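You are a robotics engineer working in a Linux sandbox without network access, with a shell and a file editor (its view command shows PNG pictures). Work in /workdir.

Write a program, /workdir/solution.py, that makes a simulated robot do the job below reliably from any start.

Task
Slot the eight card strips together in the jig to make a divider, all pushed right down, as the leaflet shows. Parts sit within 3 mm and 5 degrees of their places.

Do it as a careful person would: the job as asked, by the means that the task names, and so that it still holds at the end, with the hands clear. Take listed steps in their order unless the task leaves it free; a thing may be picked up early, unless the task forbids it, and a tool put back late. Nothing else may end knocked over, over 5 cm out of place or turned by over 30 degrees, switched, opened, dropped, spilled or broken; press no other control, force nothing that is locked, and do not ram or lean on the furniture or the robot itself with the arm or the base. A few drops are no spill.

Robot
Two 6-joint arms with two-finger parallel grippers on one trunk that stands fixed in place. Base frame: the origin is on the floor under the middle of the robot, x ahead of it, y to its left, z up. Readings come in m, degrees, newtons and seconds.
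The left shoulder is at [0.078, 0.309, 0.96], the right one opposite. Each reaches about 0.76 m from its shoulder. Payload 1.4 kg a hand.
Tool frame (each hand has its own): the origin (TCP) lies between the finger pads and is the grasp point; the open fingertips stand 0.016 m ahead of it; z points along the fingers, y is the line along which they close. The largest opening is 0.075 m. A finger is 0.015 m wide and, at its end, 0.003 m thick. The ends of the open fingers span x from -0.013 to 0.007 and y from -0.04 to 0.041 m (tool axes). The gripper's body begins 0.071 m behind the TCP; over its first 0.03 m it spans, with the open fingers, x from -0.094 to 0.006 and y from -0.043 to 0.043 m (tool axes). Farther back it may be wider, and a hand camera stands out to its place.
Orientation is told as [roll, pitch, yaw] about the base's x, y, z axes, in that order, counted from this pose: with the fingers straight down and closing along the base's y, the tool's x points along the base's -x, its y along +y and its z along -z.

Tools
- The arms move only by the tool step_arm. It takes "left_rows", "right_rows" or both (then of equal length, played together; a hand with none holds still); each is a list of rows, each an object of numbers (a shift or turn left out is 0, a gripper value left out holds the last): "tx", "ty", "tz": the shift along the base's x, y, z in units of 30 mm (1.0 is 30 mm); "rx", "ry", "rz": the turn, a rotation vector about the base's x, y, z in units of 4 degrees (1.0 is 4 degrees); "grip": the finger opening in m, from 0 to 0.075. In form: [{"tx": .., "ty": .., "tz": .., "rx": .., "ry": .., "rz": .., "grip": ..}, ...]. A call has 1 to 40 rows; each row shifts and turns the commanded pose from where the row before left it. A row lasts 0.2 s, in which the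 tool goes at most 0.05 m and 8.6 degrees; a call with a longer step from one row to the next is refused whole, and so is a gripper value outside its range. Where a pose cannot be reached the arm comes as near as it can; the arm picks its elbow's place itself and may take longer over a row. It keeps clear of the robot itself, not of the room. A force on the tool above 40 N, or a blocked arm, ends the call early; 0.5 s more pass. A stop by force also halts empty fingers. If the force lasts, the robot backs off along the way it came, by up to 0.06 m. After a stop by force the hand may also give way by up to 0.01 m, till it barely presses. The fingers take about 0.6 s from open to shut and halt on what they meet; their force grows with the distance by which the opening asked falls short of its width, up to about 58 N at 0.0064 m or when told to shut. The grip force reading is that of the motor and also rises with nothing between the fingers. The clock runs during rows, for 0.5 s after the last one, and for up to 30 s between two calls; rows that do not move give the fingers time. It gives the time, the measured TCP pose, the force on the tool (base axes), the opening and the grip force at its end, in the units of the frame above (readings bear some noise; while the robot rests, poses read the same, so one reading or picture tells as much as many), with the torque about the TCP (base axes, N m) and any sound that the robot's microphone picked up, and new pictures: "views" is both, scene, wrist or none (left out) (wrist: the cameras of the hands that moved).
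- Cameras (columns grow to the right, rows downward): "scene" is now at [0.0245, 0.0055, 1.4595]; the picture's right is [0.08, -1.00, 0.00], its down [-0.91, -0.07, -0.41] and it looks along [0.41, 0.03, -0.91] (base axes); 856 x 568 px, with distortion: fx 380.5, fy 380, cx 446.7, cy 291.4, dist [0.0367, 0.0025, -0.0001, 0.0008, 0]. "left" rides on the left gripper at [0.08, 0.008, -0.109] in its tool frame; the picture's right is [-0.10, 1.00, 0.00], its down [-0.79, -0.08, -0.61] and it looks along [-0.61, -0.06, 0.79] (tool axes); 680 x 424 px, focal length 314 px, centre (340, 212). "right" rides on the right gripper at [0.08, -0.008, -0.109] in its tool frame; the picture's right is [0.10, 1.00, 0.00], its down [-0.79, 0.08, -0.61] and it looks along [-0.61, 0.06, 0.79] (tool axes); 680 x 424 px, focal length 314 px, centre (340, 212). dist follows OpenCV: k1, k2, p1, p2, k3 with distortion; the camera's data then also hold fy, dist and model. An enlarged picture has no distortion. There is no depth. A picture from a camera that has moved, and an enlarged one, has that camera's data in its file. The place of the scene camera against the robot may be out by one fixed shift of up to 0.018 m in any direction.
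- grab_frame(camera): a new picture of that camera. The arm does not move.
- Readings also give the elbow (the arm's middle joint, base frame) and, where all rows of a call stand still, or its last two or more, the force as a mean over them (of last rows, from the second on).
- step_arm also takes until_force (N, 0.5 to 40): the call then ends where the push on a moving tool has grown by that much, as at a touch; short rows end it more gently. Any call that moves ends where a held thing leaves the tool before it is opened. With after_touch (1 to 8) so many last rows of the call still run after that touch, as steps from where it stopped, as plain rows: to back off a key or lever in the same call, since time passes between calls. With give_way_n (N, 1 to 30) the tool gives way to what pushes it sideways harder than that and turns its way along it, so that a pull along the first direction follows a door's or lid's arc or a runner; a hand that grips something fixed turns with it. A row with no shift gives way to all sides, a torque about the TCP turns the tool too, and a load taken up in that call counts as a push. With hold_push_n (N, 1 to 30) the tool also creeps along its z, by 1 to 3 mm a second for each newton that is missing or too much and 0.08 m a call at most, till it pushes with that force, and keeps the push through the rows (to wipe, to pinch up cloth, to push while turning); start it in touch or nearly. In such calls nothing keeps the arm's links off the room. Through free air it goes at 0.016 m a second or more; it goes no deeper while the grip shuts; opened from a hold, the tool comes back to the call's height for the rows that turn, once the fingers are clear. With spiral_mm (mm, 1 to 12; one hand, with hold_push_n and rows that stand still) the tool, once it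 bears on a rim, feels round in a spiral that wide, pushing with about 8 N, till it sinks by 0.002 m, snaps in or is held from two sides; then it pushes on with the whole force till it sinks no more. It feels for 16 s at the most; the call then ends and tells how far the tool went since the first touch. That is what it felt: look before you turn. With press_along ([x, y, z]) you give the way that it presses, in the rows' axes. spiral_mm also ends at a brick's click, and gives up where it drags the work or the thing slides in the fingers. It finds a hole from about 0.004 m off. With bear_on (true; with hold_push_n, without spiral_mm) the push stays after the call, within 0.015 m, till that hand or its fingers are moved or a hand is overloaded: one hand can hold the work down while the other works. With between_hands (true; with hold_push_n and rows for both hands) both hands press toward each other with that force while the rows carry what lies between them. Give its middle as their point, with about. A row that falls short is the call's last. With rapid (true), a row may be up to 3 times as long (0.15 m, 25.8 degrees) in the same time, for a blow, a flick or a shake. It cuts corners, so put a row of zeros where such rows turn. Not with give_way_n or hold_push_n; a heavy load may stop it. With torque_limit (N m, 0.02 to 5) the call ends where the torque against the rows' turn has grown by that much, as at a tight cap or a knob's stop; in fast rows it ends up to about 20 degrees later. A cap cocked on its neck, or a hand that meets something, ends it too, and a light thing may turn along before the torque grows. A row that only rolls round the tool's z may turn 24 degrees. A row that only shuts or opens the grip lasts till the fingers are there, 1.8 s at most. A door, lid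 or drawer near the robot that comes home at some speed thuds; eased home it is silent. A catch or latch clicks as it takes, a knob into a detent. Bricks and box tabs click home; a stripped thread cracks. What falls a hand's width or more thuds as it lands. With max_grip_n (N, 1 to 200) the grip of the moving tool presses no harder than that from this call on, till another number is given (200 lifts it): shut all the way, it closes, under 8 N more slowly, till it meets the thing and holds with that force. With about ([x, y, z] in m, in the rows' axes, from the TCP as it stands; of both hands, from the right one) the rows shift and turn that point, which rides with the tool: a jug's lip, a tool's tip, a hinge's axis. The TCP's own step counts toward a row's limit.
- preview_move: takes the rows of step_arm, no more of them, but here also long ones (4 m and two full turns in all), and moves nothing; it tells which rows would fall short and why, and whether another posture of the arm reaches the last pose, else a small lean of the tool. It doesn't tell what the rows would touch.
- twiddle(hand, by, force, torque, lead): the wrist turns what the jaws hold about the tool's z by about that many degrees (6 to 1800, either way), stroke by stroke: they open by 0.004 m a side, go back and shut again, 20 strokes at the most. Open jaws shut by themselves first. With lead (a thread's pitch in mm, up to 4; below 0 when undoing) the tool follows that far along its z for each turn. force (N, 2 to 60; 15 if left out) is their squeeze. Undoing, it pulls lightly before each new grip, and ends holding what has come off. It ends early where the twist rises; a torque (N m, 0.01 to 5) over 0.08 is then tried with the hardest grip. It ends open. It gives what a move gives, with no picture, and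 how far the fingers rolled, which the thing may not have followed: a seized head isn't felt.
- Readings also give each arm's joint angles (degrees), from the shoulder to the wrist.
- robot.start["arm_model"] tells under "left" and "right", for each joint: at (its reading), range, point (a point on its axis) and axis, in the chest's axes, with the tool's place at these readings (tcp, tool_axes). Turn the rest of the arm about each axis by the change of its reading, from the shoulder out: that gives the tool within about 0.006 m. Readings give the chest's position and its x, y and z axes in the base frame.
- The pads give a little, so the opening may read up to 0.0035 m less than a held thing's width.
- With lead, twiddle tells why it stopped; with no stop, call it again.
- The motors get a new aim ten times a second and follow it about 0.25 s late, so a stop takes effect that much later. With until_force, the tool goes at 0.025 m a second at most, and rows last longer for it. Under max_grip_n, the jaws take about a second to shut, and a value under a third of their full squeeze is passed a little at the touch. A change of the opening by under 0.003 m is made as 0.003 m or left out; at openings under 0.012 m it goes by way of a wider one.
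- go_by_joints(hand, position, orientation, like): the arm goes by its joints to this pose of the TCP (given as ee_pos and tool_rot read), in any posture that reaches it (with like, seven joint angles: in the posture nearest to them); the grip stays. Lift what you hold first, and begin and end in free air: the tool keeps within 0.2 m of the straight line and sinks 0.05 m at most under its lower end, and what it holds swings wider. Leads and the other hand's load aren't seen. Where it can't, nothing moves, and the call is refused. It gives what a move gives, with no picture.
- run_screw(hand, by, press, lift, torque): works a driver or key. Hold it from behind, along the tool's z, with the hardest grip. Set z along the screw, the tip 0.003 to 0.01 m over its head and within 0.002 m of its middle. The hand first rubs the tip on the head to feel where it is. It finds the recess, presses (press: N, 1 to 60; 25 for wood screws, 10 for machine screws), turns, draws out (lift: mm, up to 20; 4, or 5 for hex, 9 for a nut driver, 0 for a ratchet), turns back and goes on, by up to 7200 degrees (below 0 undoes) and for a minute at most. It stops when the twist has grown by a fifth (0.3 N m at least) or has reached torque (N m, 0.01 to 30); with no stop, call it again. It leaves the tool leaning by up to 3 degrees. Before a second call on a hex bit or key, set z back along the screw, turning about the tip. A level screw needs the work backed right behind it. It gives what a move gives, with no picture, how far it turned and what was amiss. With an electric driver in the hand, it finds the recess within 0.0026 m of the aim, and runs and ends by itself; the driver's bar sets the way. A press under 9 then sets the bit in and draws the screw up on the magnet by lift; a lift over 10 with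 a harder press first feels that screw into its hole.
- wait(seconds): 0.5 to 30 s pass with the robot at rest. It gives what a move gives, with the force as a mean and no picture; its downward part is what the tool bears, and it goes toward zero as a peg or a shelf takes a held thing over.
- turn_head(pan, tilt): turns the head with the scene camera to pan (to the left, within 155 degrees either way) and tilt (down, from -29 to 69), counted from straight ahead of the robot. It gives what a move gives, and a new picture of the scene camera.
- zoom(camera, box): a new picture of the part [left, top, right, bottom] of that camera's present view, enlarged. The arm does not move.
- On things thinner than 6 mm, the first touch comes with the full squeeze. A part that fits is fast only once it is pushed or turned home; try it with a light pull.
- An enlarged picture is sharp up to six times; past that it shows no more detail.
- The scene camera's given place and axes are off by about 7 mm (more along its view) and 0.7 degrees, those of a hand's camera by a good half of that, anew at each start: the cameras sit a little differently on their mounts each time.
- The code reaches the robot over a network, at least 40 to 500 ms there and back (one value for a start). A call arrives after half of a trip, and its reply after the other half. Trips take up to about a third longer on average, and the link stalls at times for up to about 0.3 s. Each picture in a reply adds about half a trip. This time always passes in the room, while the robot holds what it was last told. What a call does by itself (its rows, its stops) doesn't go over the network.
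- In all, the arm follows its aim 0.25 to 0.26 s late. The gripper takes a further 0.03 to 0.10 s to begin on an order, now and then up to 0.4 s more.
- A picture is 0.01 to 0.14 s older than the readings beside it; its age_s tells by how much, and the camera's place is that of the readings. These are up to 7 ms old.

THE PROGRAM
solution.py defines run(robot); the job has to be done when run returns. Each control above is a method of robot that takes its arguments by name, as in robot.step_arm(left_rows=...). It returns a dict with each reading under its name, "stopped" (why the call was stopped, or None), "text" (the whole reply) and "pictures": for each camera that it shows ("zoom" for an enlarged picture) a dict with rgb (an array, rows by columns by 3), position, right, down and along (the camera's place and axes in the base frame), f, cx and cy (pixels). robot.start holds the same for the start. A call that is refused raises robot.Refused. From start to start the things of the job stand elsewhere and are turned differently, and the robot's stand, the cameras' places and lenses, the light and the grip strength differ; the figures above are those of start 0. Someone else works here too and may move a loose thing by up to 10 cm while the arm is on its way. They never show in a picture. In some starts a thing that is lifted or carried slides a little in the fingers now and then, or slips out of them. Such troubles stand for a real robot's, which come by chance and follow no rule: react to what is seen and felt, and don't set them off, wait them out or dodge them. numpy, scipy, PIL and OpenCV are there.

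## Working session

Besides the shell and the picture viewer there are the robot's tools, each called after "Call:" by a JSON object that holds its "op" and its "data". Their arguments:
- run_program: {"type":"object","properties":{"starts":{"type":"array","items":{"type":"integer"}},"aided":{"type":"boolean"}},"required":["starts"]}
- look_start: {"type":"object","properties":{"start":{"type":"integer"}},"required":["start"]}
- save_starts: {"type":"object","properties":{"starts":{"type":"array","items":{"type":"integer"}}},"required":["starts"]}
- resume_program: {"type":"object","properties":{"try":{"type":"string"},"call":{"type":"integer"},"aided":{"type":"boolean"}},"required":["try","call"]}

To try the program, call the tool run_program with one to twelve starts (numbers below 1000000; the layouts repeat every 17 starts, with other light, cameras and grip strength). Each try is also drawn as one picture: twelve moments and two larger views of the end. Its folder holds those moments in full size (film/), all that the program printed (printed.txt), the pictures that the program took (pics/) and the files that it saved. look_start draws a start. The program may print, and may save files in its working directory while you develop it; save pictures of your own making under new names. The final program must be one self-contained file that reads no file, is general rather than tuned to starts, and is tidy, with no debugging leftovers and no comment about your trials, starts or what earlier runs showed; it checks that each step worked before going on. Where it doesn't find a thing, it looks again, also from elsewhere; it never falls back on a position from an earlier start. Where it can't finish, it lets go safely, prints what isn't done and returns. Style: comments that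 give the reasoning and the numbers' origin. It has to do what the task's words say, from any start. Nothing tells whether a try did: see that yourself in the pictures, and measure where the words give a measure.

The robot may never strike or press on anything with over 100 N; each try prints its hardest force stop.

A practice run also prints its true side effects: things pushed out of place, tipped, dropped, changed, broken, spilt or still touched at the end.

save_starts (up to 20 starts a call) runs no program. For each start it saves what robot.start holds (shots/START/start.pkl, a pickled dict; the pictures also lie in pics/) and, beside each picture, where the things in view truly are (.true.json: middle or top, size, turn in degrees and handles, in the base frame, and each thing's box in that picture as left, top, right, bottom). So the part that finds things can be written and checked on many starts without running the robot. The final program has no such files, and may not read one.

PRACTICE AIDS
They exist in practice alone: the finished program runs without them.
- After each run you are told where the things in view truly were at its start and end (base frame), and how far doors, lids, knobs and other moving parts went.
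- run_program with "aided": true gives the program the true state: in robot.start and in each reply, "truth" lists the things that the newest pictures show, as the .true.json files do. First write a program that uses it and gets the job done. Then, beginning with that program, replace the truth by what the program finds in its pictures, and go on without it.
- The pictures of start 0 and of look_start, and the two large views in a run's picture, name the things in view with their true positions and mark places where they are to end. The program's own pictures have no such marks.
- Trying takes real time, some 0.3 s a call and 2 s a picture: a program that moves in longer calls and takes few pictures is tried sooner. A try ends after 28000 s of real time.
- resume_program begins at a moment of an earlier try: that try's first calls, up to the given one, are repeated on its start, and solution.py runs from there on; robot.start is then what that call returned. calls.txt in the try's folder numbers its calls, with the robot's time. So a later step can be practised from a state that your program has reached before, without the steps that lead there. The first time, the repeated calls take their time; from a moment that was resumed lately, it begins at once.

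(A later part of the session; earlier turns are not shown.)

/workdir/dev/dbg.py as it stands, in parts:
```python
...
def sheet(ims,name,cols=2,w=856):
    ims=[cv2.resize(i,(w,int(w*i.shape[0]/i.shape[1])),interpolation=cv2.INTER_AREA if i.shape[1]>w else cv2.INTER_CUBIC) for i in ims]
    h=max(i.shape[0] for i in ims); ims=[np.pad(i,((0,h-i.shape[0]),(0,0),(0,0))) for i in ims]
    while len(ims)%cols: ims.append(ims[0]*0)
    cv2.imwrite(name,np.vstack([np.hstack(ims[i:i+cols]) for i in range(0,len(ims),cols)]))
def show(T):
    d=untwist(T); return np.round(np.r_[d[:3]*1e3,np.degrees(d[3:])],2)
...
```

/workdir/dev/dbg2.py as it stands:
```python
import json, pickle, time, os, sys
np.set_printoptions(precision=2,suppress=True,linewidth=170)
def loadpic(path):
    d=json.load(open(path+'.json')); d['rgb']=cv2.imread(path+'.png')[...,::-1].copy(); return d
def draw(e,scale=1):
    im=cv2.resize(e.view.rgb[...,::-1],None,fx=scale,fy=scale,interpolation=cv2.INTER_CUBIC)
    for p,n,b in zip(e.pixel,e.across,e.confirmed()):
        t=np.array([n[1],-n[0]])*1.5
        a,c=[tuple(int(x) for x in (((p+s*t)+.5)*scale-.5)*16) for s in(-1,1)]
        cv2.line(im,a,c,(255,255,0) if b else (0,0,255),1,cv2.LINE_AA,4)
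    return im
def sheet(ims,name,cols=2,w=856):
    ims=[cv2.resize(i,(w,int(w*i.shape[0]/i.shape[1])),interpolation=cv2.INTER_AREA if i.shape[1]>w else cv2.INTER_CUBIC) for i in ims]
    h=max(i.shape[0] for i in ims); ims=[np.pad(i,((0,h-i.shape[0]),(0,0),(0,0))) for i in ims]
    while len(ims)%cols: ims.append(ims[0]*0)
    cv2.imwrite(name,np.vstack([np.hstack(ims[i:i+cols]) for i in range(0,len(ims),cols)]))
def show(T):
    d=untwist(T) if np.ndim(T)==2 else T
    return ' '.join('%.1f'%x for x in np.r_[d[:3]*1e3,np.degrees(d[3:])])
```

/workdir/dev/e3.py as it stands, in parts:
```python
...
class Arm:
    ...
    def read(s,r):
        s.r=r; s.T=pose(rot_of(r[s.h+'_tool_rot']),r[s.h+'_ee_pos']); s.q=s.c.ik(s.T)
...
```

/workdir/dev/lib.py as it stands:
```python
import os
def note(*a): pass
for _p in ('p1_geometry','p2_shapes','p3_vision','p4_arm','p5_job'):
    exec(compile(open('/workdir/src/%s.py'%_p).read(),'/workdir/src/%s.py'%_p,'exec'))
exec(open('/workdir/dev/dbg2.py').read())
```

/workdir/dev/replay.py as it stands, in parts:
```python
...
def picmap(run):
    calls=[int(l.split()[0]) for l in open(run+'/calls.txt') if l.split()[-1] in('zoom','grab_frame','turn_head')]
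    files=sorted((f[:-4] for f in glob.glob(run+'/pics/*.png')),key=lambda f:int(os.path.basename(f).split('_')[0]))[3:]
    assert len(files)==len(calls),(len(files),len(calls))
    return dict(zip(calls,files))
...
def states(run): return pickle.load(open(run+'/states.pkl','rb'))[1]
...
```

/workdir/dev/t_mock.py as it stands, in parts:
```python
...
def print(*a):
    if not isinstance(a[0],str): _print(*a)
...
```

```bash
cd /workdir; cut -c1-190 runs/016_start34/log.txt | head -40; echo; cut -c1-190 runs/016_start48/log.txt | head -24; echo; tail -22 runs/016_start41/log.txt | cut -c1-220; echo; grep -n -B12 -m1 TROUBLE runs/016_start46/log.txt | cut -c1-220;  grep -A24 -m1 TROUBLE runs/016_start46/log.txt | cut -c1-200
```

```text
[3 4] find jig 0.84 0.37 0.21 0.09 0.73
[4 4] find blue 0.77 0.35 0.10 -0.01 0.97
[5 4] find grey 0.89 0.44 0.06 -0.01 0.97
[5 4] census jig 0.11 0.02 0.05 0.04 0.07 0.01 0.01 0.34
[5 4] census blue 0.94 0.93 0.94 0.80
[5 4] census grey 0.92 0.96 0.95 0.98
[5 4] survey jig [439.5,-28.6] 18.4 0.87; blue [557.6,228.5] -3.1 0.94; grey [531.2,-323.2] 9.0 0.96;
[8 16]   tool 370/0.32 690/0.96 684/0.95
[8 16] look 1 r jig 0.96(262)/0.83(474) dtool -16.7 22.2 2.1 -0.4 -2.0 -4.1 | ds [0.0,-0.1] -0.0 
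[11 21] look 2 r grey 0.92(541)/0.95(1159) dtool -1.6 -1.8 -2.4 0.1 -0.4 -0.2 | ds [-0.0,0.3] 0.0 
[15 34]   tool 342/0.24 758/0.94 754/0.94
[15 34] look 3 l jig 0.94(297)/0.86(469) dtool -16.3 18.4 -1.0 -0.7 1.2 1.5 | ds [-0.1,0.1] 0.0 
[18 39] look 4 l blue 0.92(554)/0.95(1165) dtool 5.5 -0.6 -0.9 0.1 -0.2 -0.0 | ds [0.0,-0.1] -0.0 
[18 39] reach lower inf 4.3807337745600075 [ -0.03   0.01 -22.  ]
[21 46] look 5 l jig 0.97(280)/0.87(332) dtool -3.2 0.6 -2.7 -0.1 -0.1 0.1 | ds [0.0,-0.1] -0.0 
[23 52]   settle 1 -0.8 0.6 1.6 -0.2 0.1 -0.0
[25 52] LOST 6 0.67(312) l0.51
[25 52] TROUBLE the jig stand is not where it was
[30 63] find jig 0.82 0.79 0.34 0.12 -0.02 0.72
[31 63] find blue 0.84 0.81 0.26 0.08 -0.05 0.97
[32 63] find grey 0.89 0.86 0.13 0.03 -0.04 0.97
[32 63] census jig 0.13 0.05 0.06 0.04 0.06 0.02 0.02 0.28
[32 63] census blue 0.94 0.96 0.94 0.75
[32 63] census grey 0.92 0.95 0.94 0.96
[32 63] survey jig [439.5,-28.6] 18.4 0.87; blue [557.6,228.4] -3.1 0.94; grey [531.2,-322.9] 9.0 0.96;
[32 63] reach lower inf 4.381314211672453 [ -0.03   0.01 -22.  ]
[35 76] look 7 l jig 0.98(246)/0.90(343) dtool -0.3 -0.1 -0.3 -0.0 -0.2 -0.1 | ds [0.0,-0.1] -0.0 
[37 82]   settle 1 0.5 -0.0 1.8 -0.0 0.1 -0.0
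[39 82] LOST 8 0.69(318) l0.51
[39 82] TROUBLE the jig stand is not where it was
[44 94] find jig 0.84 0.81 0.34 0.11 0.00 0.73
[45 94] find blue 0.81 0.78 0.25 0.07 -0.05 0.97
[46 94] find grey 0.87 0.84 0.38 0.04 -0.02 0.97
[46 94] census jig 0.12 0.05 0.03 0.04 0.06 0.02 0.02 0.31
[46 94] census blue 0.93 0.94 0.94 0.77
[46 94] census grey 0.91 0.95 0.95 0.97
[46 94] survey jig [439.5,-28.6] 18.4 0.88; blue [557.6,228.4] -3.1 0.94; grey [531.1,-322.9] 9.0 0.96;
[46 94] reach lower inf 4.381008318721466 [ -0.03   0.01 -22.  ]
[49 106] look 9 l jig 0.98(244)/0.91(353) dtool 0.2 -0.0 -0.0 -0.0 -0.1 0.1 | ds [-0.0,-0.1] -0.0 
[51 113]   settle 1 1.0 -1.5 2.9 -0.3 -0.2 -0.0

[3 4] find jig 0.84 0.34 0.19 0.11 0.85
[4 4] find blue 0.86 0.40 0.13 0.04 0.98
[5 4] find grey 0.92 0.51 0.09 0.05 0.98
[5 4] census jig 0.22 0.00 0.01 0.03 0.03 0.00 0.00 0.30
[5 4] census blue 0.96 0.95 0.93 0.89
[5 4] census grey 0.98 0.97 0.98 0.99
[5 4] survey jig [553.8,-73.8] 16.4 0.91; blue [526.1,216.7] -1.3 0.96; grey [590.5,-366.0] -0.8 0.98;
[8 16]   tool 866/0.96 863/0.97 858/0.97
[8 16] look 1 r jig 0.96(203)/0.92(632) dtool 8.9 4.8 1.0 0.6 0.3 -1.8 | ds [-0.1,-0.0] -0.0 
[11 22] look 2 r grey 0.91(551)/0.96(1166) dtool 5.3 0.0 -1.7 0.6 -0.3 0.0 | ds [-0.0,0.2] 0.0 
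[15 36]   tool 323/0.05 322/0.11 328/0.12
[15 36] LOST 3 0.57(850) l0.19
[15 36] TROUBLE the left hand does not see the jig stand
[18 44] find jig 0.86 0.83 0.32 0.23 0.04 0.86
[19 44] find blue 0.86 0.83 0.37 0.11 -0.01 0.98
[20 44] find grey 0.93 0.90 0.46 0.03 -0.00 0.98
[20 44] census jig 0.22 0.01 0.01 0.03 0.03 0.00 0.00 0.29
[20 44] census blue 0.96 0.97 0.93 0.90
[20 44] census grey 0.97 0.98 0.99 0.99
[20 44] survey jig [553.8,-73.7] 16.4 0.92; blue [526.0,216.7] -1.3 0.96; grey [590.5,-365.8] -0.8 0.98;
[23 57]   tool 322/0.05 318/0.06 307/0.08
[23 57] LOST 4 0.57(839) l0.12
[23 57] TROUBLE the left hand does not see the jig stand
[26 65] find jig 0.87 0.84 0.31 0.20 0.04 0.85

[247 463]   settle 1 1.2 0.8 1.8 0.1 -0.2 0.0
[249 463] look 58 r grey 0.90(527)/0.98(743) dtool 0.1 0.6 -0.1 0.0 -0.0 0.1 | ds [0.0,0.0] -0.0 | loose 0.94(85)/0.99(84) 
[250 466]   settle 1 -0.7 0.5 -0.9 -0.0 0.0 0.2
[252 466] look 59 r grey 0.86(532)/0.98(743) dtool -0.3 0.0 -0.4 0.0 0.0 -0.1 | ds [-0.0,0.0] 0.0 | loose 0.93(87)/0.99(81) 
[253 468] gripped 0.001 [ 0.1 -0.7  0.3] err [ 0.21  0.27  0.46  0.99 -0.59 -2.66] [14.6,7.3,0.8]
[257 477] look 60 r jig 0.85(510)/0.87(895) dtool -2.9 -3.4 -1.9 -0.3 0.3 -0.1 | ds [-0.0,0.1] 0.0 | held 0.89(73)/0.92(181) 2.5 -1.0 0.9 -0.2 -0.8 0.0  
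[257 477] shown 0 True
[260 484] look 61 r jig 0.87(585)/0.87(1102) dtool -0.8 0.0 0.5 -0.0 -0.2 -0.1 | ds [-0.0,0.1] 0.0 | held 0.92(73)/0.85(80) -1.2 0.7 -2.3 0.3 -0.7 0.0  
[264 495]   settle 4 1.1 -0.3 3.9 0.5 -0.4 0.0
[266 495] look 62 r jig 0.87(630)/0.87(1059) dtool 0.8 1.2 1.3 0.2 -0.3 0.1 | ds [-0.0,-0.1] -0.0 | held 0.92(73)/0.84(77) -0.1 0.1 -0.0 0.0 0.1 0.1  
[266 495]   miss [[-3.0,-0.3,69.0],[-3.0,0.4,66.2]]
[270 506]   settle 4 2.1 0.0 3.8 0.5 -0.4 -0.0
[272 506] look 63 r jig 0.87(606)/0.87(1047) dtool -1.3 -0.1 -1.7 -0.3 0.2 -0.0 | ds [-0.0,-0.0] -0.0 | held 0.93(72)/0.83(76) 0.1 -0.0 0.1 0.0 -0.0 -0.0  
[272 506]   miss [[-1.1,0.5,65.4],[-1.1,0.3,64.1]]
[273 511]   down 40 [[3.4,-0.3,34.7],[3.4,-0.2,37.2]] [-0.9 -0.3 -1. ] m1.16
[274 516]   down 11 [[-0.0,-0.5,14.6],[-0.0,0.1,14.3]] [3.7 3.3 0.8] m1.33
[275 519]   down -10 [[-1.5,-0.8,3.6],[-1.6,-0.3,1.7]] [-0.2 -0.1  3. ] m1.41
[277 519] look 64 r jig 0.95(787)/0.88(945) dtool 0.8 -0.6 0.7 0.1 0.1 0.0 | ds [0.1,0.1] -0.0 | held 0.91(66)/1.00(53) 0.6 -0.2 -0.6 -0.2 -0.4 -0.0  
[277 519]   miss [[-2.4,0.3,4.2],[-2.4,0.8,1.1]]
[278 522]   down -25 [[-2.3,-0.9,3.0],[-2.3,-0.4,-0.5]] [-2.  -2.1  5.2] m1.43
[280 522] look 65 r jig 0.96(790)/0.88(941) dtool 0.7 -0.8 1.2 0.0 -0.0 0.0 | ds [0.0,0.1] 0.0 | held 0.91(66)/1.00(53) 0.0 0.0 -0.0 0.0 -0.0 0.0  
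[280 522]   miss [[-2.4,0.1,4.1],[-2.4,0.7,0.4]]

63-[86 169] look 22 l jig 0.86(321)/0.94(549) dtool -0.7 0.4 1.0 0.0 -0.1 -0.1 | ds [0.1,0.0] -0.0 | held 0.83(75)/0.92(61) -0.1 -0.1 0.0 -0.1 0.3 -0.0  
64-[86 169]   miss [[1.4,0.4,1.0],[1.4,-0.4,0.8]]
65-[91 176] look 23 l jig 0.87(348)/0.95(672) dtool 0.1 -0.9 -1.1 0.1 0.1 0.0 | ds [-0.0,-0.0] -0.0 
66-[91 176] released 0.93 rise 0.2
67-[91 176] reach lower 3.0143241707798123 3.0143241707798123 [0. 0. 0.]
68-[91 176] plan lower 1.0 1 0 lean 25 offset 0
69-[94 181] look 24 l blue 0.83(361)/0.98(975) dtool 0.4 -0.7 1.0 -0.1 -0.3 -0.1 | ds [-0.0,-0.1] 0.0 | loose 0.94(64)/0.95(116) 
70-[96 187]   settle 1 1.3 0.5 3.5 0.0 -0.5 -0.2
71-[98 187] look 25 l blue 0.94(501)/0.98(873) dtool 0.3 -0.8 0.9 -0.0 -0.2 -0.1 | ds [0.0,-0.0] -0.0 | loose 0.83(82)/0.96(96) 
72-[99 190]   settle 1 0.6 -0.9 0.2 0.0 -0.0 -0.1
73-[101 190] look 26 l blue 0.95(534)/0.98(873) dtool 0.1 0.8 -0.4 -0.1 0.0 -0.0 | ds [0.0,-0.0] -0.0 | loose 0.89(90)/0.96(93) 
74-[102 192] gripped 0.0011 [-1.2  0.5  0.2] err [ 0.88  0.98 -0.44  4.21  0.35  1.32] [21.7,15.9,-0.6]
75:[103 195] TROUBLE the left arm cannot reach along its way
[103 195] TROUBLE the left arm cannot reach along its way
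[107 207] find jig 0.85 0.82 0.29 0.30 0.15 0.89
[108 207] find blue 0.84 0.81 0.37 -0.02 -0.01 0.98
[109 207] find grey 0.92 0.89 0.40 0.00 -0.04 0.98
[109 207] census jig 0.21 0.02 0.98 0.99 0.29 0.02 0.01 0.04
[109 207] census blue 0.94 0.07 0.01 0.03
[109 207] census grey 0.96 0.98 0.98 0.99
[109 207] survey jig [523.4,-44.5] 150.4 0.94; blue [548.9,217.4] 0.0 0.97; grey [547.0,-365.1] -2.4 0.98;
[109 207] TROUBLE the left arm cannot reach along its way
[111 207] find jig 0.83 0.80 0.29 0.30 0.07 0.89
[112 207] find blue 0.84 0.81 0.33 0.02 -0.01 0.98
[113 207] find grey 0.90 0.87 0.42 -0.01 -0.04 0.98
[113 207] census jig 0.22 0.02 0.98 0.99 0.29 0.01 0.00 0.05
[113 207] census blue 0.95 0.06 0.01 0.04
[113 207] census grey 0.96 0.98 0.98 0.99
[113 207] survey jig [523.4,-44.6] 150.4 0.94; blue [548.9,217.4] 0.0 0.97; grey [547.0,-365.1] -2.4 0.98;
[116 222]   tool 1277/0.94 1280/0.95
[116 222] look 27 l blue 0.95(260)/0.96(730) dtool -1.1 -5.6 3.1 -0.3 -1.5 -0.1 | ds [-0.0,-0.0] -0.0 | held 0.85(73)/0.88(278) -0.3 -0.4 -0.1 -0.6 -0.1 0.2  
[116 222] shown 0 True
[119 228] look 28 l blue 0.90(304)/0.97(976) dtool -1.0 -3.2 0.6 -0.2 -0.4 -0.2 | ds [0.0,0.0] 0.0 | held 0.93(75)/0.93(132) -0.2 0.3 0.3 0.3 0.1 -0.1  
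[120 234]   settle 1 0.2 -0.4 2.3 -0.1 -0.3 -0.1
[122 234] look 29 l blue 0.90(413)/0.96(877) dtool -0.4 0.9 1.0 0.2 -0.1 0.1 | ds [-0.0,0.0] 0.0 | held 0.91(76)/0.94(115) 0.0 -0.2 -0.1 -0.0 0.0 -0.1  
[122 234]   miss [[0.1,0.6,29.5],[0.1,0.3,30.6]]
[123 240]   down 4 [[-0.9,0.2,5.2],[-0.9,0.3,4.9]] [ 0.1  0.  -0.9] m2.88
[124 242]   down -10 [[1.9,-0.5,-0.3],[1.9,-0.4,0.8]] [0.6 0.3 3.5] m2.87
```

```bash
cd /workdir && python - <<'E'
exec(open('dev/lib.py').read())
ims=[cv2.imread('runs/016_start34/fits/lost006.jpg'),cv2.imread('runs/016_start48/fits/lost003.jpg')]
print([i.shape for i in ims])
h=ims[1].shape[0]//2
sheet([ims[0],ims[1][:h],ims[1][h:],cv2.imread('runs/016_start34/fits/survey5.jpg')[:,:640]],'view/s.jpg',2,856)
E
sed -n 1,16p runs/016_start46/log.txt | cut -c1-200; grep -h "reach\|plan" runs/016_start46/log.txt | head -20
```

```text
[(569, 856, 3), (1138, 856, 3)]
[4 13] find jig 0.83 0.37 0.15 0.05 0.92
[5 13] find blue 0.84 0.39 0.13 0.02 0.98
[6 13] find grey 0.90 0.45 0.08 0.01 0.98
[6 13] census jig 0.22 0.01 0.02 0.03 0.04 0.00 0.00 0.08
[6 13] census blue 0.96 0.96 0.95 0.93
[6 13] census grey 0.96 0.98 0.99 0.99
[6 13] survey jig [523.4,-44.6] 150.4 0.94; blue [548.9,217.5] 0.1 0.97; grey [547.0,-365.3] -2.4 0.98;
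[9 23]   tool 850/0.90 838/0.89 832/0.89
[9 23] look 1 r jig 0.90(314)/0.95(497) dtool 3.0 5.8 -2.4 0.1 0.3 2.0 | ds [-0.0,-0.0] -0.0 
[12 29] look 2 r grey 0.87(543)/0.97(1137) dtool -3.2 1.2 0.1 0.8 -0.2 0.3 | ds [-0.0,0.1] 0.0 
[16 42]   tool 386/0.01 391/0.02 976/0.89
[16 42] look 3 l jig 0.89(417)/0.95(588) dtool -7.2 30.3 -22.0 4.8 6.7 0.7 | ds [0.0,0.0] 0.1 
[19 47]   tool 1052/0.19 1302/0.49 1732/0.91
[19 47] look 4 l blue 0.91(464)/0.97(1252) dtool 21.9 -11.4 13.5 -0.5 -3.0 -0.0 | ds [-0.0,-0.1] -0.0 
[19 47] reach lower 3.488510691962392 3.488510691962392 [0. 0. 0.]
[19 47] plan lower 1.5 3 0 lean 30 offset 0
[19 47] reach lower 3.488510691962392 3.488510691962392 [0. 0. 0.]
[19 47] plan lower 1.5 3 0 lean 30 offset 0
[55 114] reach lower 3.0138105871405294 3.0138105871405294 [0. 0. 0.]
[55 114] plan lower 1.0 2 0 lean 25 offset 0
[91 176] reach lower 3.0143241707798123 3.0143241707798123 [0. 0. 0.]
[91 176] plan lower 1.0 1 0 lean 25 offset 0
[103 195] TROUBLE the left arm cannot reach along its way
[109 207] TROUBLE the left arm cannot reach along its way
[131 249] reach lower 3.0081388728056195 3.0081388728056195 [0. 0. 0.]
[131 249] plan lower 1.0 1 0 lean 25 offset 0
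[140 263] TROUBLE the left arm cannot reach along its way
[164 311] reach lower 3.008122146394612 3.008122146394612 [0. 0. 0.]
[164 311] plan lower 1.0 1 0 lean 25 offset 0
[176 329] TROUBLE the left arm cannot reach along its way
[200 376] reach lower 3.0081217271164378 3.0081217271164378 [0. 0. 0.]
[200 376] plan lower 1.0 1 0 lean 25 offset 0
[209 391] TROUBLE the left arm cannot reach along its way
```

View /workdir/view/s.jpg

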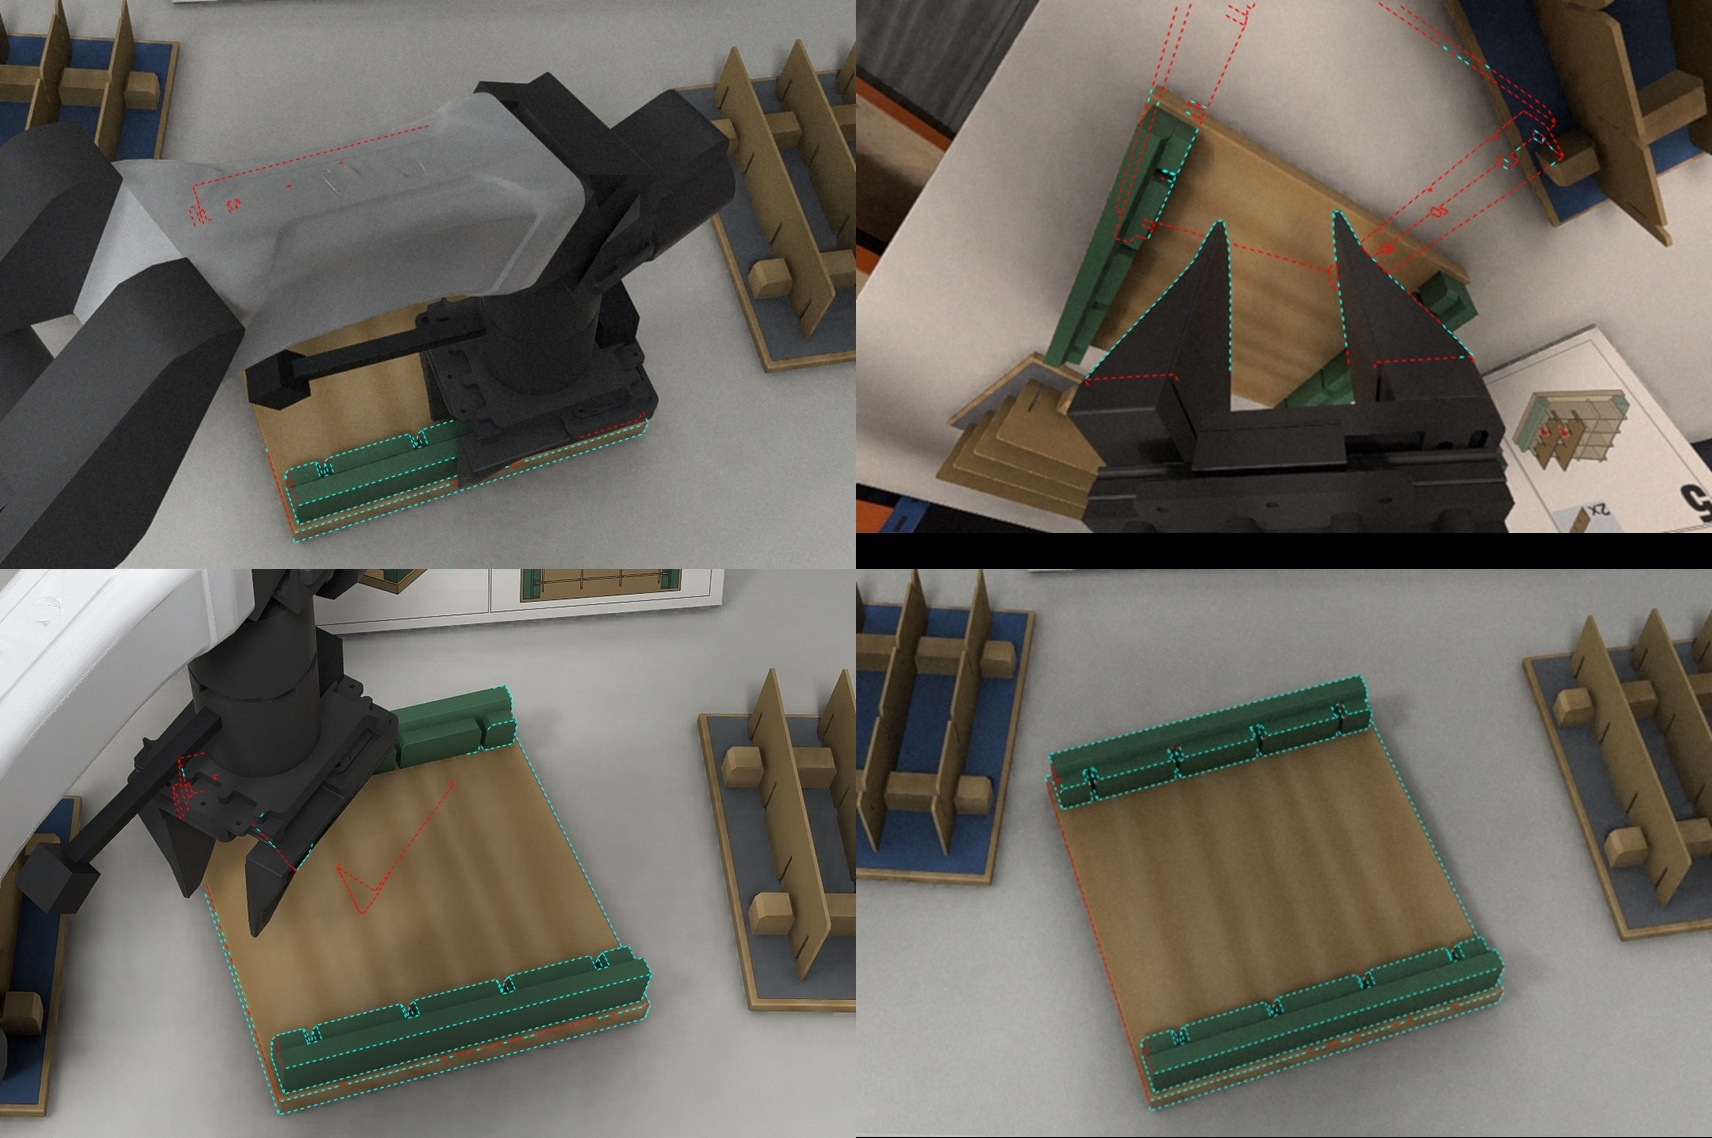

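```bash
cd /workdir && ls runs/016_start41/film; tail -8 runs/016_start41/calls.txt; python - <<'E'
exec(open('dev/replay.py').read())
SS=states('runs/016_start41')
for st in SS[-8:]: print(st['n'],st['q'],st['errors'][:6],st['errors'][6:]*1e3, show(st['rest']) if st['held'] else '', show(st['held'][1]) if st['held'] else '')
SS=states('runs/016_start46')
for st in SS[:30]: print(st['n'],st['arm'][0],st['stand'],st['q'],st['errors'][:6],st['errors'][6:]*1e3)
pm=picmap('runs/016_start41'); c=max(pm)
sheet([cv2.imread(pm[k]+'.png') for k in (280,279,c,c-1)],'view/s.jpg',2,800)
E
```

```text
00_0s.png
01_28s.png
02_63s.png
03_87s.png
04_113s.png
05_145s.png
06_185s.png
07_232s.png
08_295s.png
09_354s.png
10_447s.png
11_535s.png
277 519.1 s zoom
278 522.3 s step_arm
279 522.4 s grab_frame
280 522.6 s zoom
281 529.9 s step_arm
282 534.7 s step_arm
283 534.8 s grab_frame
284 535.0 s zoom
59 [16.74 49.   77.88 26.47 91.91  5.4 ] [ 0.25  0.24  0.45  1.03 -0.58 -2.7 ] [15.    7.02  0.87]  
60 [ 40.7   65.27  21.04  78.56  68.47 -55.04] [ 0.44  0.48  0.31  1.04 -0.11 -2.41] [14.87  6.05  1.98] 16.8 0.0 43.2 -0.0 -155.0 -0.0 16.8 0.0 43.2 -0.0 -155.0 -0.0
61 [39.96 59.15 37.05 56.7  91.99  7.98] [ 0.23  0.43  0.02  1.51 -0.37 -2.64] [14.75  7.04  0.03] 14.2 -1.0 43.5 -0.1 -155.8 -0.3 14.2 -1.0 43.5 -0.1 -155.8 -0.3
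62 [39.97 61.49 36.13 56.57 92.52  8.08] [ 0.29  0.26 -0.16  1.75 -0.21 -2.59] [14.14  7.07 -1.85] 14.2 -1.0 43.5 -0.1 -155.8 -0.3 16.3 -0.3 45.1 -0.1 -156.6 0.1
63 [39.89 61.57 36.22 56.6  92.54  8.19] [ 0.48 -0.59  0.97  1.18 -0.12 -2.49] [16.49  7.27 -3.11] 14.2 -1.0 43.5 -0.1 -155.8 -0.3 16.3 -0.2 45.1 -0.2 -156.5 0.1
64 [39.98 62.   49.59 42.59 92.52  8.09] [ 0.44  0.43 -0.06  1.51 -0.05 -2.53] [14.09  6.97 -0.39] 14.2 -1.0 43.5 -0.1 -155.8 -0.3 16.2 -0.3 45.0 -0.1 -156.5 0.1
65 [40.12 61.92 50.1  42.08 92.59  8.2 ] [ 0.34  0.16  0.21  1.52 -0.2  -2.59] [15.    7.24 -0.77] 14.2 -1.0 43.5 -0.1 -155.8 -0.3 15.9 -0.4 45.9 -0.1 -156.9 -0.2
66 [ 41.26    nan    nan    nan  70.16 -54.72] [ 0.46  0.47 -0.01  1.4  -0.08 -2.39] [14.8   5.73  0.56] 14.2 -1.0 43.5 -0.1 -155.8 -0.3 15.8 -0.4 45.9 -0.1 -156.9 -0.2
1 r jig [28.74 46.44 59.66 58.91 89.98 -0.06] [0. 0. 0. 0. 0. 0.] [0. 0. 0.]
2 r grey [-8.7  34.58 79.12 51.1  90.46  0.97] [ 0.74  0.27 -0.04 -0.05 -0.49 -1.11] [ 6.02 -0.21 -0.35]
3 l jig [36.47 61.94 30.39 72.57 90.   -0.03] [0. 0. 0. 0. 0. 0.] [0. 0. 0.]
4 l blue [11.89 35.01 75.13 47.38 90.45  1.56] [-1.12  2.01  2.56  3.16 -0.15 -0.37] [6.14 7.16 7.98]
5 l blue [ 3.19 31.16 95.96 19.22 91.53  1.99] [ 0.49  2.31 -0.15  2.88  0.24  1.08] [14.59 12.35  9.2 ]
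6 l blue [  3.32  36.69 101.02   8.45  92.06   2.17] [ 1.14  1.96 -0.77  3.33  0.36  1.58] [16.75 16.46  4.62]
7 l jig [ 35.6   62.46  24.16  69.94  64.78 -57.02] [ 1.04  2.36 -0.53  3.56  0.27  1.55] [17.   18.76  6.01]
8 l jig [ 36.54  51.46  46.87  48.21  74.24 -31.99] [ 4.75  5.46 -0.85  2.81  1.67  5.59] [24.57 50.66 18.49]
9 l jig [47.25 60.68 33.36 50.79 98.82 14.6 ] [ 1.27  3.17 -1.78  4.75  0.63  1.94] [17.75 22.18  4.68]
10 l jig [48.22 60.37 47.38 38.6  99.1  15.66] [-0.32  0.66 -0.12  5.7  -0.08  0.49] [23.49  5.26 -1.07]
11 l jig [48.24 60.55 45.08 40.16 99.01 15.66] [-0.23  0.88 -1.59  6.51  0.03  0.34] [21.36  6.52 -7.19]
12 l jig [48.14 61.95 50.89 32.92 98.92 15.65] [-0.23  0.81 -1.43  6.48 -0.04  0.32] [21.86  6.54 -6.5 ]
13 l jig [48.14 61.19 45.07 39.79 98.78 15.63] [-0.02  0.45 -1.08  6.38 -0.02  0.41] [22.97  8.13 -7.4 ]
14 l blue [ 9.17 34.54 88.28 27.19 93.81  7.76] [ 0.5   1.29 -0.31  4.33  0.19  1.1 ] [21.6  12.88  1.37]
15 l blue [ 8.96 39.64 92.91 17.89 93.9   7.7 ] [ 0.65  0.92 -0.23  4.04  0.21  1.11] [20.66 12.74 -0.45]
16 l blue [ 9.23 40.42 93.19 17.27 94.17  7.79] [0.77 0.94 0.03 3.62 0.32 1.4 ] [21.37 15.32  1.58]
17 l blue [ 9.23 40.36 93.24 17.48 94.2   7.72] [ 0.75  1.08 -0.04  3.65  0.37  1.44] [21.28 15.45  1.84]
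18 l jig [ 36.81  63.74  19.99  73.89  68.36 -57.46] [ 1.63  2.68 -2.17  5.85  0.91  2.45] [23.21 23.27 -0.27]
19 l jig [ 37.84  52.93  42.47  54.63  76.14 -31.49] [ 1.1   3.21 -4.61  7.81  0.78  2.01] [18.49 19.95 -6.95]
20 l jig [42.23 57.07 40.52 50.25 96.23 10.24] [ 0.01  1.41 -3.12  7.64  0.19  0.77] [ 19.31  10.06 -11.37]
21 l jig [42.16 60.91 43.92 44.52 95.51 10.52] [ 0.46  0.96 -0.93  5.29  0.41  1.  ] [23.67 13.05 -3.81]
22 l jig [42.14 60.64 52.58 35.58 95.31 10.79] [ 0.21  0.33 -1.66  6.69  0.29  0.65] [ 23.32   9.82 -12.54]
23 l jig [42.01 59.65 46.77 42.01 95.   10.64] [ 0.15  0.3  -1.86  6.87  0.29  0.46] [ 21.87   9.85 -12.78]
24 l blue [14.7  36.46 85.2  29.07 96.34 12.36] [ 0.65  1.3  -0.76  4.63  0.35  1.27] [21.12 14.37 -0.45]
25 l blue [14.59 41.31 90.   19.2  96.33 12.41] [ 0.69  1.38 -0.95  4.45  0.33  1.21] [20.01 14.49 -0.07]
26 l blue [14.71 41.98 89.62 19.55 96.45 12.76] [ 0.92  0.94 -0.49  4.31  0.44  1.35] [21.64 15.16 -0.7 ]
27 l blue [  9.86  32.1   80.06  47.93  68.45 -55.76] [ 1.33  2.12 -1.55  5.06  0.74  2.03] [21.67 20.38  0.37]
28 l blue [ 3.85 31.42 86.69 32.63 91.21  1.61] [ 0.7   1.4  -1.06  4.71  0.35  1.29] [20.05 14.61 -0.86]
29 l blue [ 3.17 36.06 92.88 21.2  91.58  2.05] [ 0.79  0.17 -0.17  4.67  0.16  1.28] [21.91 12.62 -5.26]
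30 l blue [ 3.2  39.53 94.54 16.07 91.5   2.26] [0.82 0.46 0.23 3.89 0.38 1.35] [21.38 13.27 -0.85]
```

View /workdir/view/s.jpg

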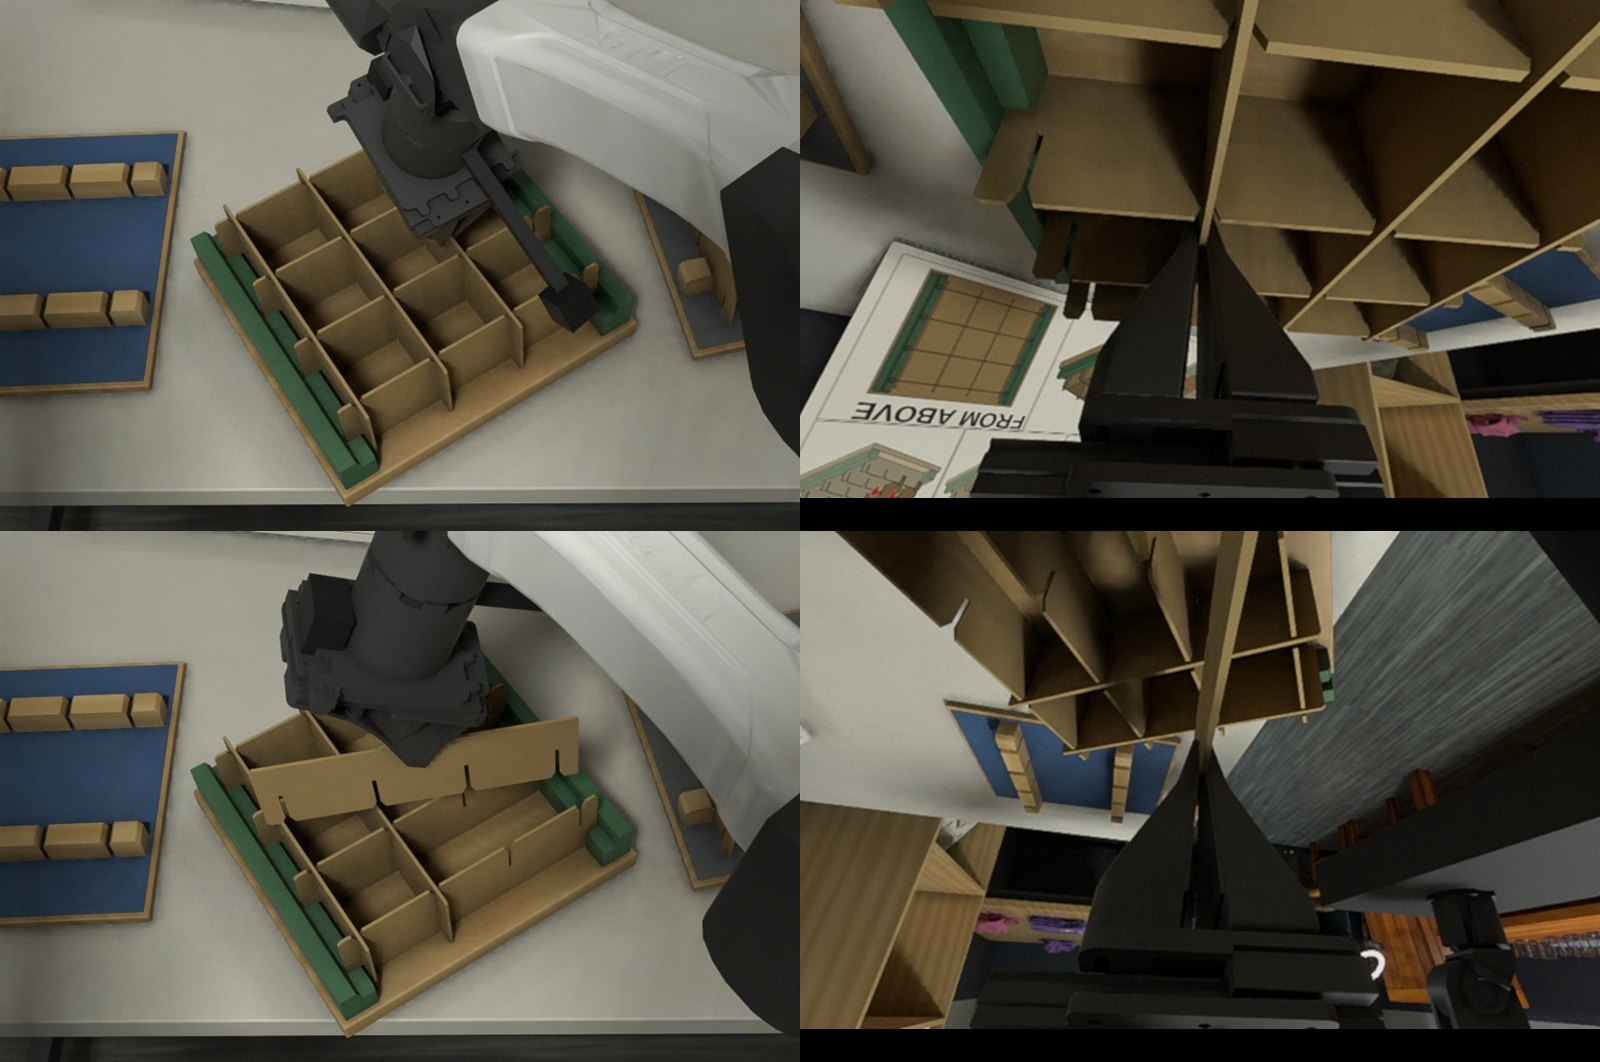

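```bash
cd /workdir && for r in runs/016_*; do echo $r $(grep -o "settle [0-9]" $r/log.txt | sort | uniq -c | awk '{printf "%s:%s ",$3,$1}') "| down-25:" $(grep -c "down -25" $r/log.txt) "SLID" $(grep -c SLID $r/log.txt) "rise" $(grep -o "rise [-0-9.]*" $r/log.txt | cut -c6- | tr '\n' ' ') "shown" $(grep "shown" $r/log.txt | awk '{printf "%s%s ",$4,substr($5,1,1)}'); done; grep "settle [34]" runs/016_*/log.txt | cut -c10-; grep -h "SLID\|slid?\|!!" runs/016_*/log.txt | cut -c1-200; grep " tool " runs/016_*/log.txt | cut -c10-
```

```text
runs/016_start34 1:5 | down-25: 0 SLID 0 rise shown
runs/016_start35 1:19 2:4 4:2 | down-25: 0 SLID 0 rise 0.5 1.1 1.1 0.9 1.3 1.0 0.6 1.4 shown 0T 0T 0T 0T 0T 0T 0T 0T
runs/016_start37 1:12 2:5 3:3 4:2 | down-25: 0 SLID 0 rise 0.7 0.6 0.9 0.7 2.7 0.9 0.7 0.7 shown 0T 0T 0T 0T 0T 0T 0T 0T
runs/016_start41 1:14 2:3 3:5 4:4 | down-25: 1 SLID 2 rise 0.3 1.1 1.3 1.3 0.5 0.4 shown 0T 0T 0T 0T 0T 0T 0T
runs/016_start42 1:17 2:9 3:1 4:3 | down-25: 1 SLID 1 rise 1.3 -0.1 -0.2 0.4 0.3 0.4 0.5 0.7 shown 0T 0T 0T 0T 0T 0T 0T 0T 0T
runs/016_start43 1:15 2:8 3:2 4:4 | down-25: 0 SLID 0 rise 0.6 -0.4 0.7 0.6 -0.6 0.5 0.1 1.4 shown 0T 0T 0T 0T 0T 0T 0T 0T 0T
runs/016_start44 1:14 2:8 3:3 4:1 | down-25: 0 SLID 2 rise 0.4 0.9 1.2 1.4 0.5 0.6 0.8 1.0 shown 0T 0T 0T 0T 0T 0T 0T 0T
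runs/016_start45 1:20 2:10 4:1 | down-25: 0 SLID 1 rise 3.0 2.5 0.7 0.5 0.5 0.7 0.5 0.7 1.5 shown 0T 0T 0T 0T 0T 0T 0T 0T
runs/016_start46 1:16 4:1 | down-25: 0 SLID 0 rise 1.2 0.2 0.9 0.7 0.8 0.9 shown 0F 25T 0F 25T 0T 0T 0T 0T
runs/016_start47 1:11 2:2 3:3 4:2 | down-25: 0 SLID 0 rise 0.7 0.7 1.2 0.9 0.7 0.2 0.3 1.2 shown 0T 0T 0T 0T 0T 0T 0T 0T
runs/016_start48 | down-25: 0 SLID 0 rise shown
runs/016_start50 1:16 2:6 3:1 4:6 | down-25: 0 SLID 0 rise 0.4 0.5 1.0 1.1 0.7 0.6 0.7 0.7 shown 0F 25T 0T 0T 0T 0T 0T 0T 0T 0T 0T
start35/log.txt:[57 151]   settle 4 0.0 0.6 -3.5 0.3 0.3 -0.0
start35/log.txt:[179 420]   settle 4 -0.4 -1.0 -2.5 -0.4 0.1 0.1
start37/log.txt:[25 59]   settle 3 -1.0 0.4 -1.8 0.0 0.3 0.1
start37/log.txt:[42 95]   settle 4 0.1 0.3 -2.6 -0.0 0.3 0.0
start37/log.txt:[60 131]   settle 3 1.6 -0.3 3.1 0.5 -0.3 -0.2
start37/log.txt:[76 164]   settle 3 0.3 1.0 -0.6 0.0 0.2 -0.1
start37/log.txt:[169 357]   settle 4 0.8 -0.1 -1.4 -0.1 0.0 0.1
start41/log.txt:[57 120]   settle 4 -0.0 -1.1 -0.3 0.1 0.0 0.0
start41/log.txt:[65 132]   settle 3 -0.2 0.1 -0.9 0.1 0.1 -0.1
start41/log.txt:[82 164]   settle 4 1.6 -0.2 3.4 0.4 -0.3 -0.2
start41/log.txt:[99 195]   settle 3 0.5 -0.4 -1.5 -0.1 0.2 -0.1
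start41/log.txt:[159 300]   settle 3 0.7 -0.2 -0.2 0.0 -0.1 -0.1
start41/log.txt:[194 370]   settle 3 0.4 -0.3 -0.8 -0.0 0.2 -0.1
start41/log.txt:[227 430]   settle 3 -0.6 -0.4 -3.6 -0.2 0.1 -0.0
start41/log.txt:[264 495]   settle 4 1.1 -0.3 3.9 0.5 -0.4 0.0
start41/log.txt:[270 506]   settle 4 2.1 0.0 3.8 0.5 -0.4 -0.0
start42/log.txt:[54 122]   settle 4 -0.5 1.7 -6.1 0.5 0.3 -0.0
start42/log.txt:[91 187]   settle 4 1.5 -0.4 1.9 0.0 -0.2 0.0
start42/log.txt:[112 225]   settle 4 0.6 -0.3 1.8 -0.2 -0.2 -0.0
start42/log.txt:[308 582]   settle 3 1.4 0.1 -0.5 0.1 -0.1 -0.0
start43/log.txt:[47 124]   settle 3 -1.6 0.3 -0.8 0.0 0.3 0.1
start43/log.txt:[68 167]   settle 4 -0.5 0.3 -1.0 0.1 0.0 -0.1
start43/log.txt:[97 235]   settle 3 -0.7 -0.8 3.5 0.4 -0.2 -0.3
start43/log.txt:[117 275]   settle 4 -0.4 2.0 -4.8 0.4 0.6 0.0
start43/log.txt:[123 287]   settle 4 -1.6 0.4 -3.0 0.2 0.3 -0.1
start43/log.txt:[217 485]   settle 4 -0.3 0.1 -3.5 -0.4 0.2 -0.0
start44/log.txt:[170 331]   settle 3 0.1 -0.3 0.5 0.0 -0.1 -0.2
start44/log.txt:[187 366]   settle 3 0.7 -0.2 2.6 0.2 -0.1 0.0
start44/log.txt:[252 501]   settle 3 0.5 0.0 -0.3 0.1 -0.1 -0.1
start44/log.txt:[283 565]   settle 4 0.1 -0.8 -2.5 -0.2 0.3 -0.1
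start45/log.txt:[217 380]   settle 4 0.0 -0.9 -1.1 0.1 -0.0 -0.1
start46/log.txt:[41 95]   settle 4 -1.3 2.8 -5.4 0.4 0.5 0.1
start47/log.txt:[26 62]   settle 3 1.3 -0.4 0.5 0.0 -0.1 0.1
start47/log.txt:[121 226]   settle 3 0.5 1.3 -1.4 0.1 0.0 0.1
start47/log.txt:[140 263]   settle 3 -0.5 -1.1 -0.7 -0.1 0.1 0.1
start47/log.txt:[175 327]   settle 4 -0.2 0.0 0.8 0.2 -0.1 -0.0
start47/log.txt:[189 355]   settle 4 0.4 -0.5 -3.5 -0.3 0.1 -0.1
start50/log.txt:[173 355]   settle 4 -0.8 1.4 -9.0 0.5 0.5 0.1
start50/log.txt:[179 365]   settle 4 0.9 -0.9 2.9 -0.3 -0.1 0.0
start50/log.txt:[212 431]   settle 4 -1.1 -0.2 -3.8 -0.3 0.4 -0.1
start50/log.txt:[250 497]   settle 4 3.0 0.4 5.9 0.2 -0.7 0.1
start50/log.txt:[280 556]   settle 4 -1.4 -1.4 -3.9 -0.3 0.6 -0.1
start50/log.txt:[303 596]   settle 3 -0.1 0.6 1.8 -0.3 -0.4 0.1
start50/log.txt:[320 628]   settle 4 2.5 0.9 3.1 0.3 -0.3 0.0
[59 120] SLID 49 1.1 0.2 -5.5 -0.0 -0.6 0.2 0.80(189)
[161 300] SLID 20 -1.2 -0.9 -1.4 -0.8 1.5 -0.1 0.76(132)
[138 275] SLID 22 0.3 0.0 -6.7 0.0 -0.2 0.0 0.79(184)
[116 220]   slid? 9 0.5 -0.1 -0.4 -0.1 -0.3 -0.1 0.86(165)
[145 274]   slid? 10 0.7 -0.1 -0.2 -0.0 -0.3 -0.1 0.84(187)
[180 350] SLID 29 -6.1 0.3 -3.4 -0.2 3.7 0.5 0.22(162)
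[184 357] SLID 134 5.8 0.0 4.5 0.5 -4.2 -0.4 0.81(151)
[220 432]   slid? 6 0.3 -0.2 0.7 -0.1 -0.4 -0.0 0.93(141)
[224 438]   slid? 8 0.6 -0.2 0.5 -0.1 -0.4 -0.1 0.91(136)
[146 248] SLID 30 3.5 0.0 -1.4 0.1 -4.3 -0.4 0.87(149)
[178 304]   slid? 13 0.3 0.1 -4.6 0.1 -0.9 -0.3 0.83(162)
[73 144]   slid? 14 0.0 -0.4 -2.1 -0.2 0.6 0.1 0.61(195)
start34/log.txt:[8 16]   tool 370/0.32 690/0.96 684/0.95
start34/log.txt:[15 34]   tool 342/0.24 758/0.94 754/0.94
start35/log.txt:[9 24]   tool 568/0.29 854/0.86 846/0.85
start35/log.txt:[16 43]   tool 864/0.94 866/0.94 859/0.94
start37/log.txt:[8 16]   tool 439/0.24 551/0.44 838/0.92
start37/log.txt:[15 36]   tool 422/0.27 782/0.88 776/0.88
start41/log.txt:[8 16]   tool 946/0.91 950/0.91 944/0.91
start41/log.txt:[15 34]   tool 504/0.28 851/0.81 848/0.81
start42/log.txt:[8 15]   tool 384/0.12 738/0.96 728/0.96
start42/log.txt:[15 33]   tool 330/0.14 590/0.58 888/0.95
start42/log.txt:[190 373]   tool 1368/0.92 1369/0.92
start43/log.txt:[9 25]   tool 772/0.87 781/0.81 776/0.81
start43/log.txt:[16 44]   tool 342/0.10 856/0.92 848/0.91
start43/log.txt:[113 260]   tool 990/0.91 990/0.91
start43/log.txt:[245 539]   tool 1416/0.82 1418/0.83
start44/log.txt:[9 21]   tool 853/0.92 842/0.89 840/0.89
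start44/log.txt:[16 40]   tool 463/0.11 846/0.92 834/0.92
start45/log.txt:[8 15]   tool 432/0.21 860/0.87 850/0.87
start45/log.txt:[15 32]   tool 504/0.17 894/0.83 892/0.83
start45/log.txt:[166 286]   tool 1314/0.88 1315/0.89
start45/log.txt:[245 428]   tool 1336/0.85 1338/0.86
start45/log.txt:[295 520]   tool 1220/0.93 1240/0.93
start45/log.txt:[308 543]   tool 1298/0.92 1298/0.92
start46/log.txt:[9 23]   tool 850/0.90 838/0.89 832/0.89
start46/log.txt:[16 42]   tool 386/0.01 391/0.02 976/0.89
start46/log.txt:[19 47]   tool 1052/0.19 1302/0.49 1732/0.91
start46/log.txt:[31 71]   tool 354/0.01 368/0.08 761/0.97
start46/log.txt:[34 76]   tool 356/0.08 470/0.30 946/0.93
start46/log.txt:[37 82]   tool 498/0.33 701/0.91
start46/log.txt:[73 144]   tool 394/0.07 428/0.07 1024/0.87
start46/log.txt:[116 222]   tool 1277/0.94 1280/0.95
start46/log.txt:[185 350]   tool 1298/0.95 1306/0.95
start47/log.txt:[9 24]   tool 311/0.25 655/0.88 650/0.88
start47/log.txt:[16 42]   tool 404/0.37 578/0.96 576/0.96
start47/log.txt:[36 77]   tool 836/0.91 838/0.93
start47/log.txt:[153 283]   tool 1097/0.94 1102/0.94
start48/log.txt:[8 16]   tool 866/0.96 863/0.97 858/0.97
start48/log.txt:[15 36]   tool 323/0.05 322/0.11 328/0.12
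start48/log.txt:[23 57]   tool 322/0.05 318/0.06 307/0.08
start48/log.txt:[31 78]   tool 318/0.06 314/0.05 298/0.10
start48/log.txt:[39 99]   tool 321/0.05 304/0.06 292/0.11
start48/log.txt:[47 120]   tool 332/0.08 338/0.11 302/0.13
start50/log.txt:[8 17]   tool 444/0.20 844/0.94 837/0.94
start50/log.txt:[15 34]   tool 967/0.94 957/0.93 956/0.93
```

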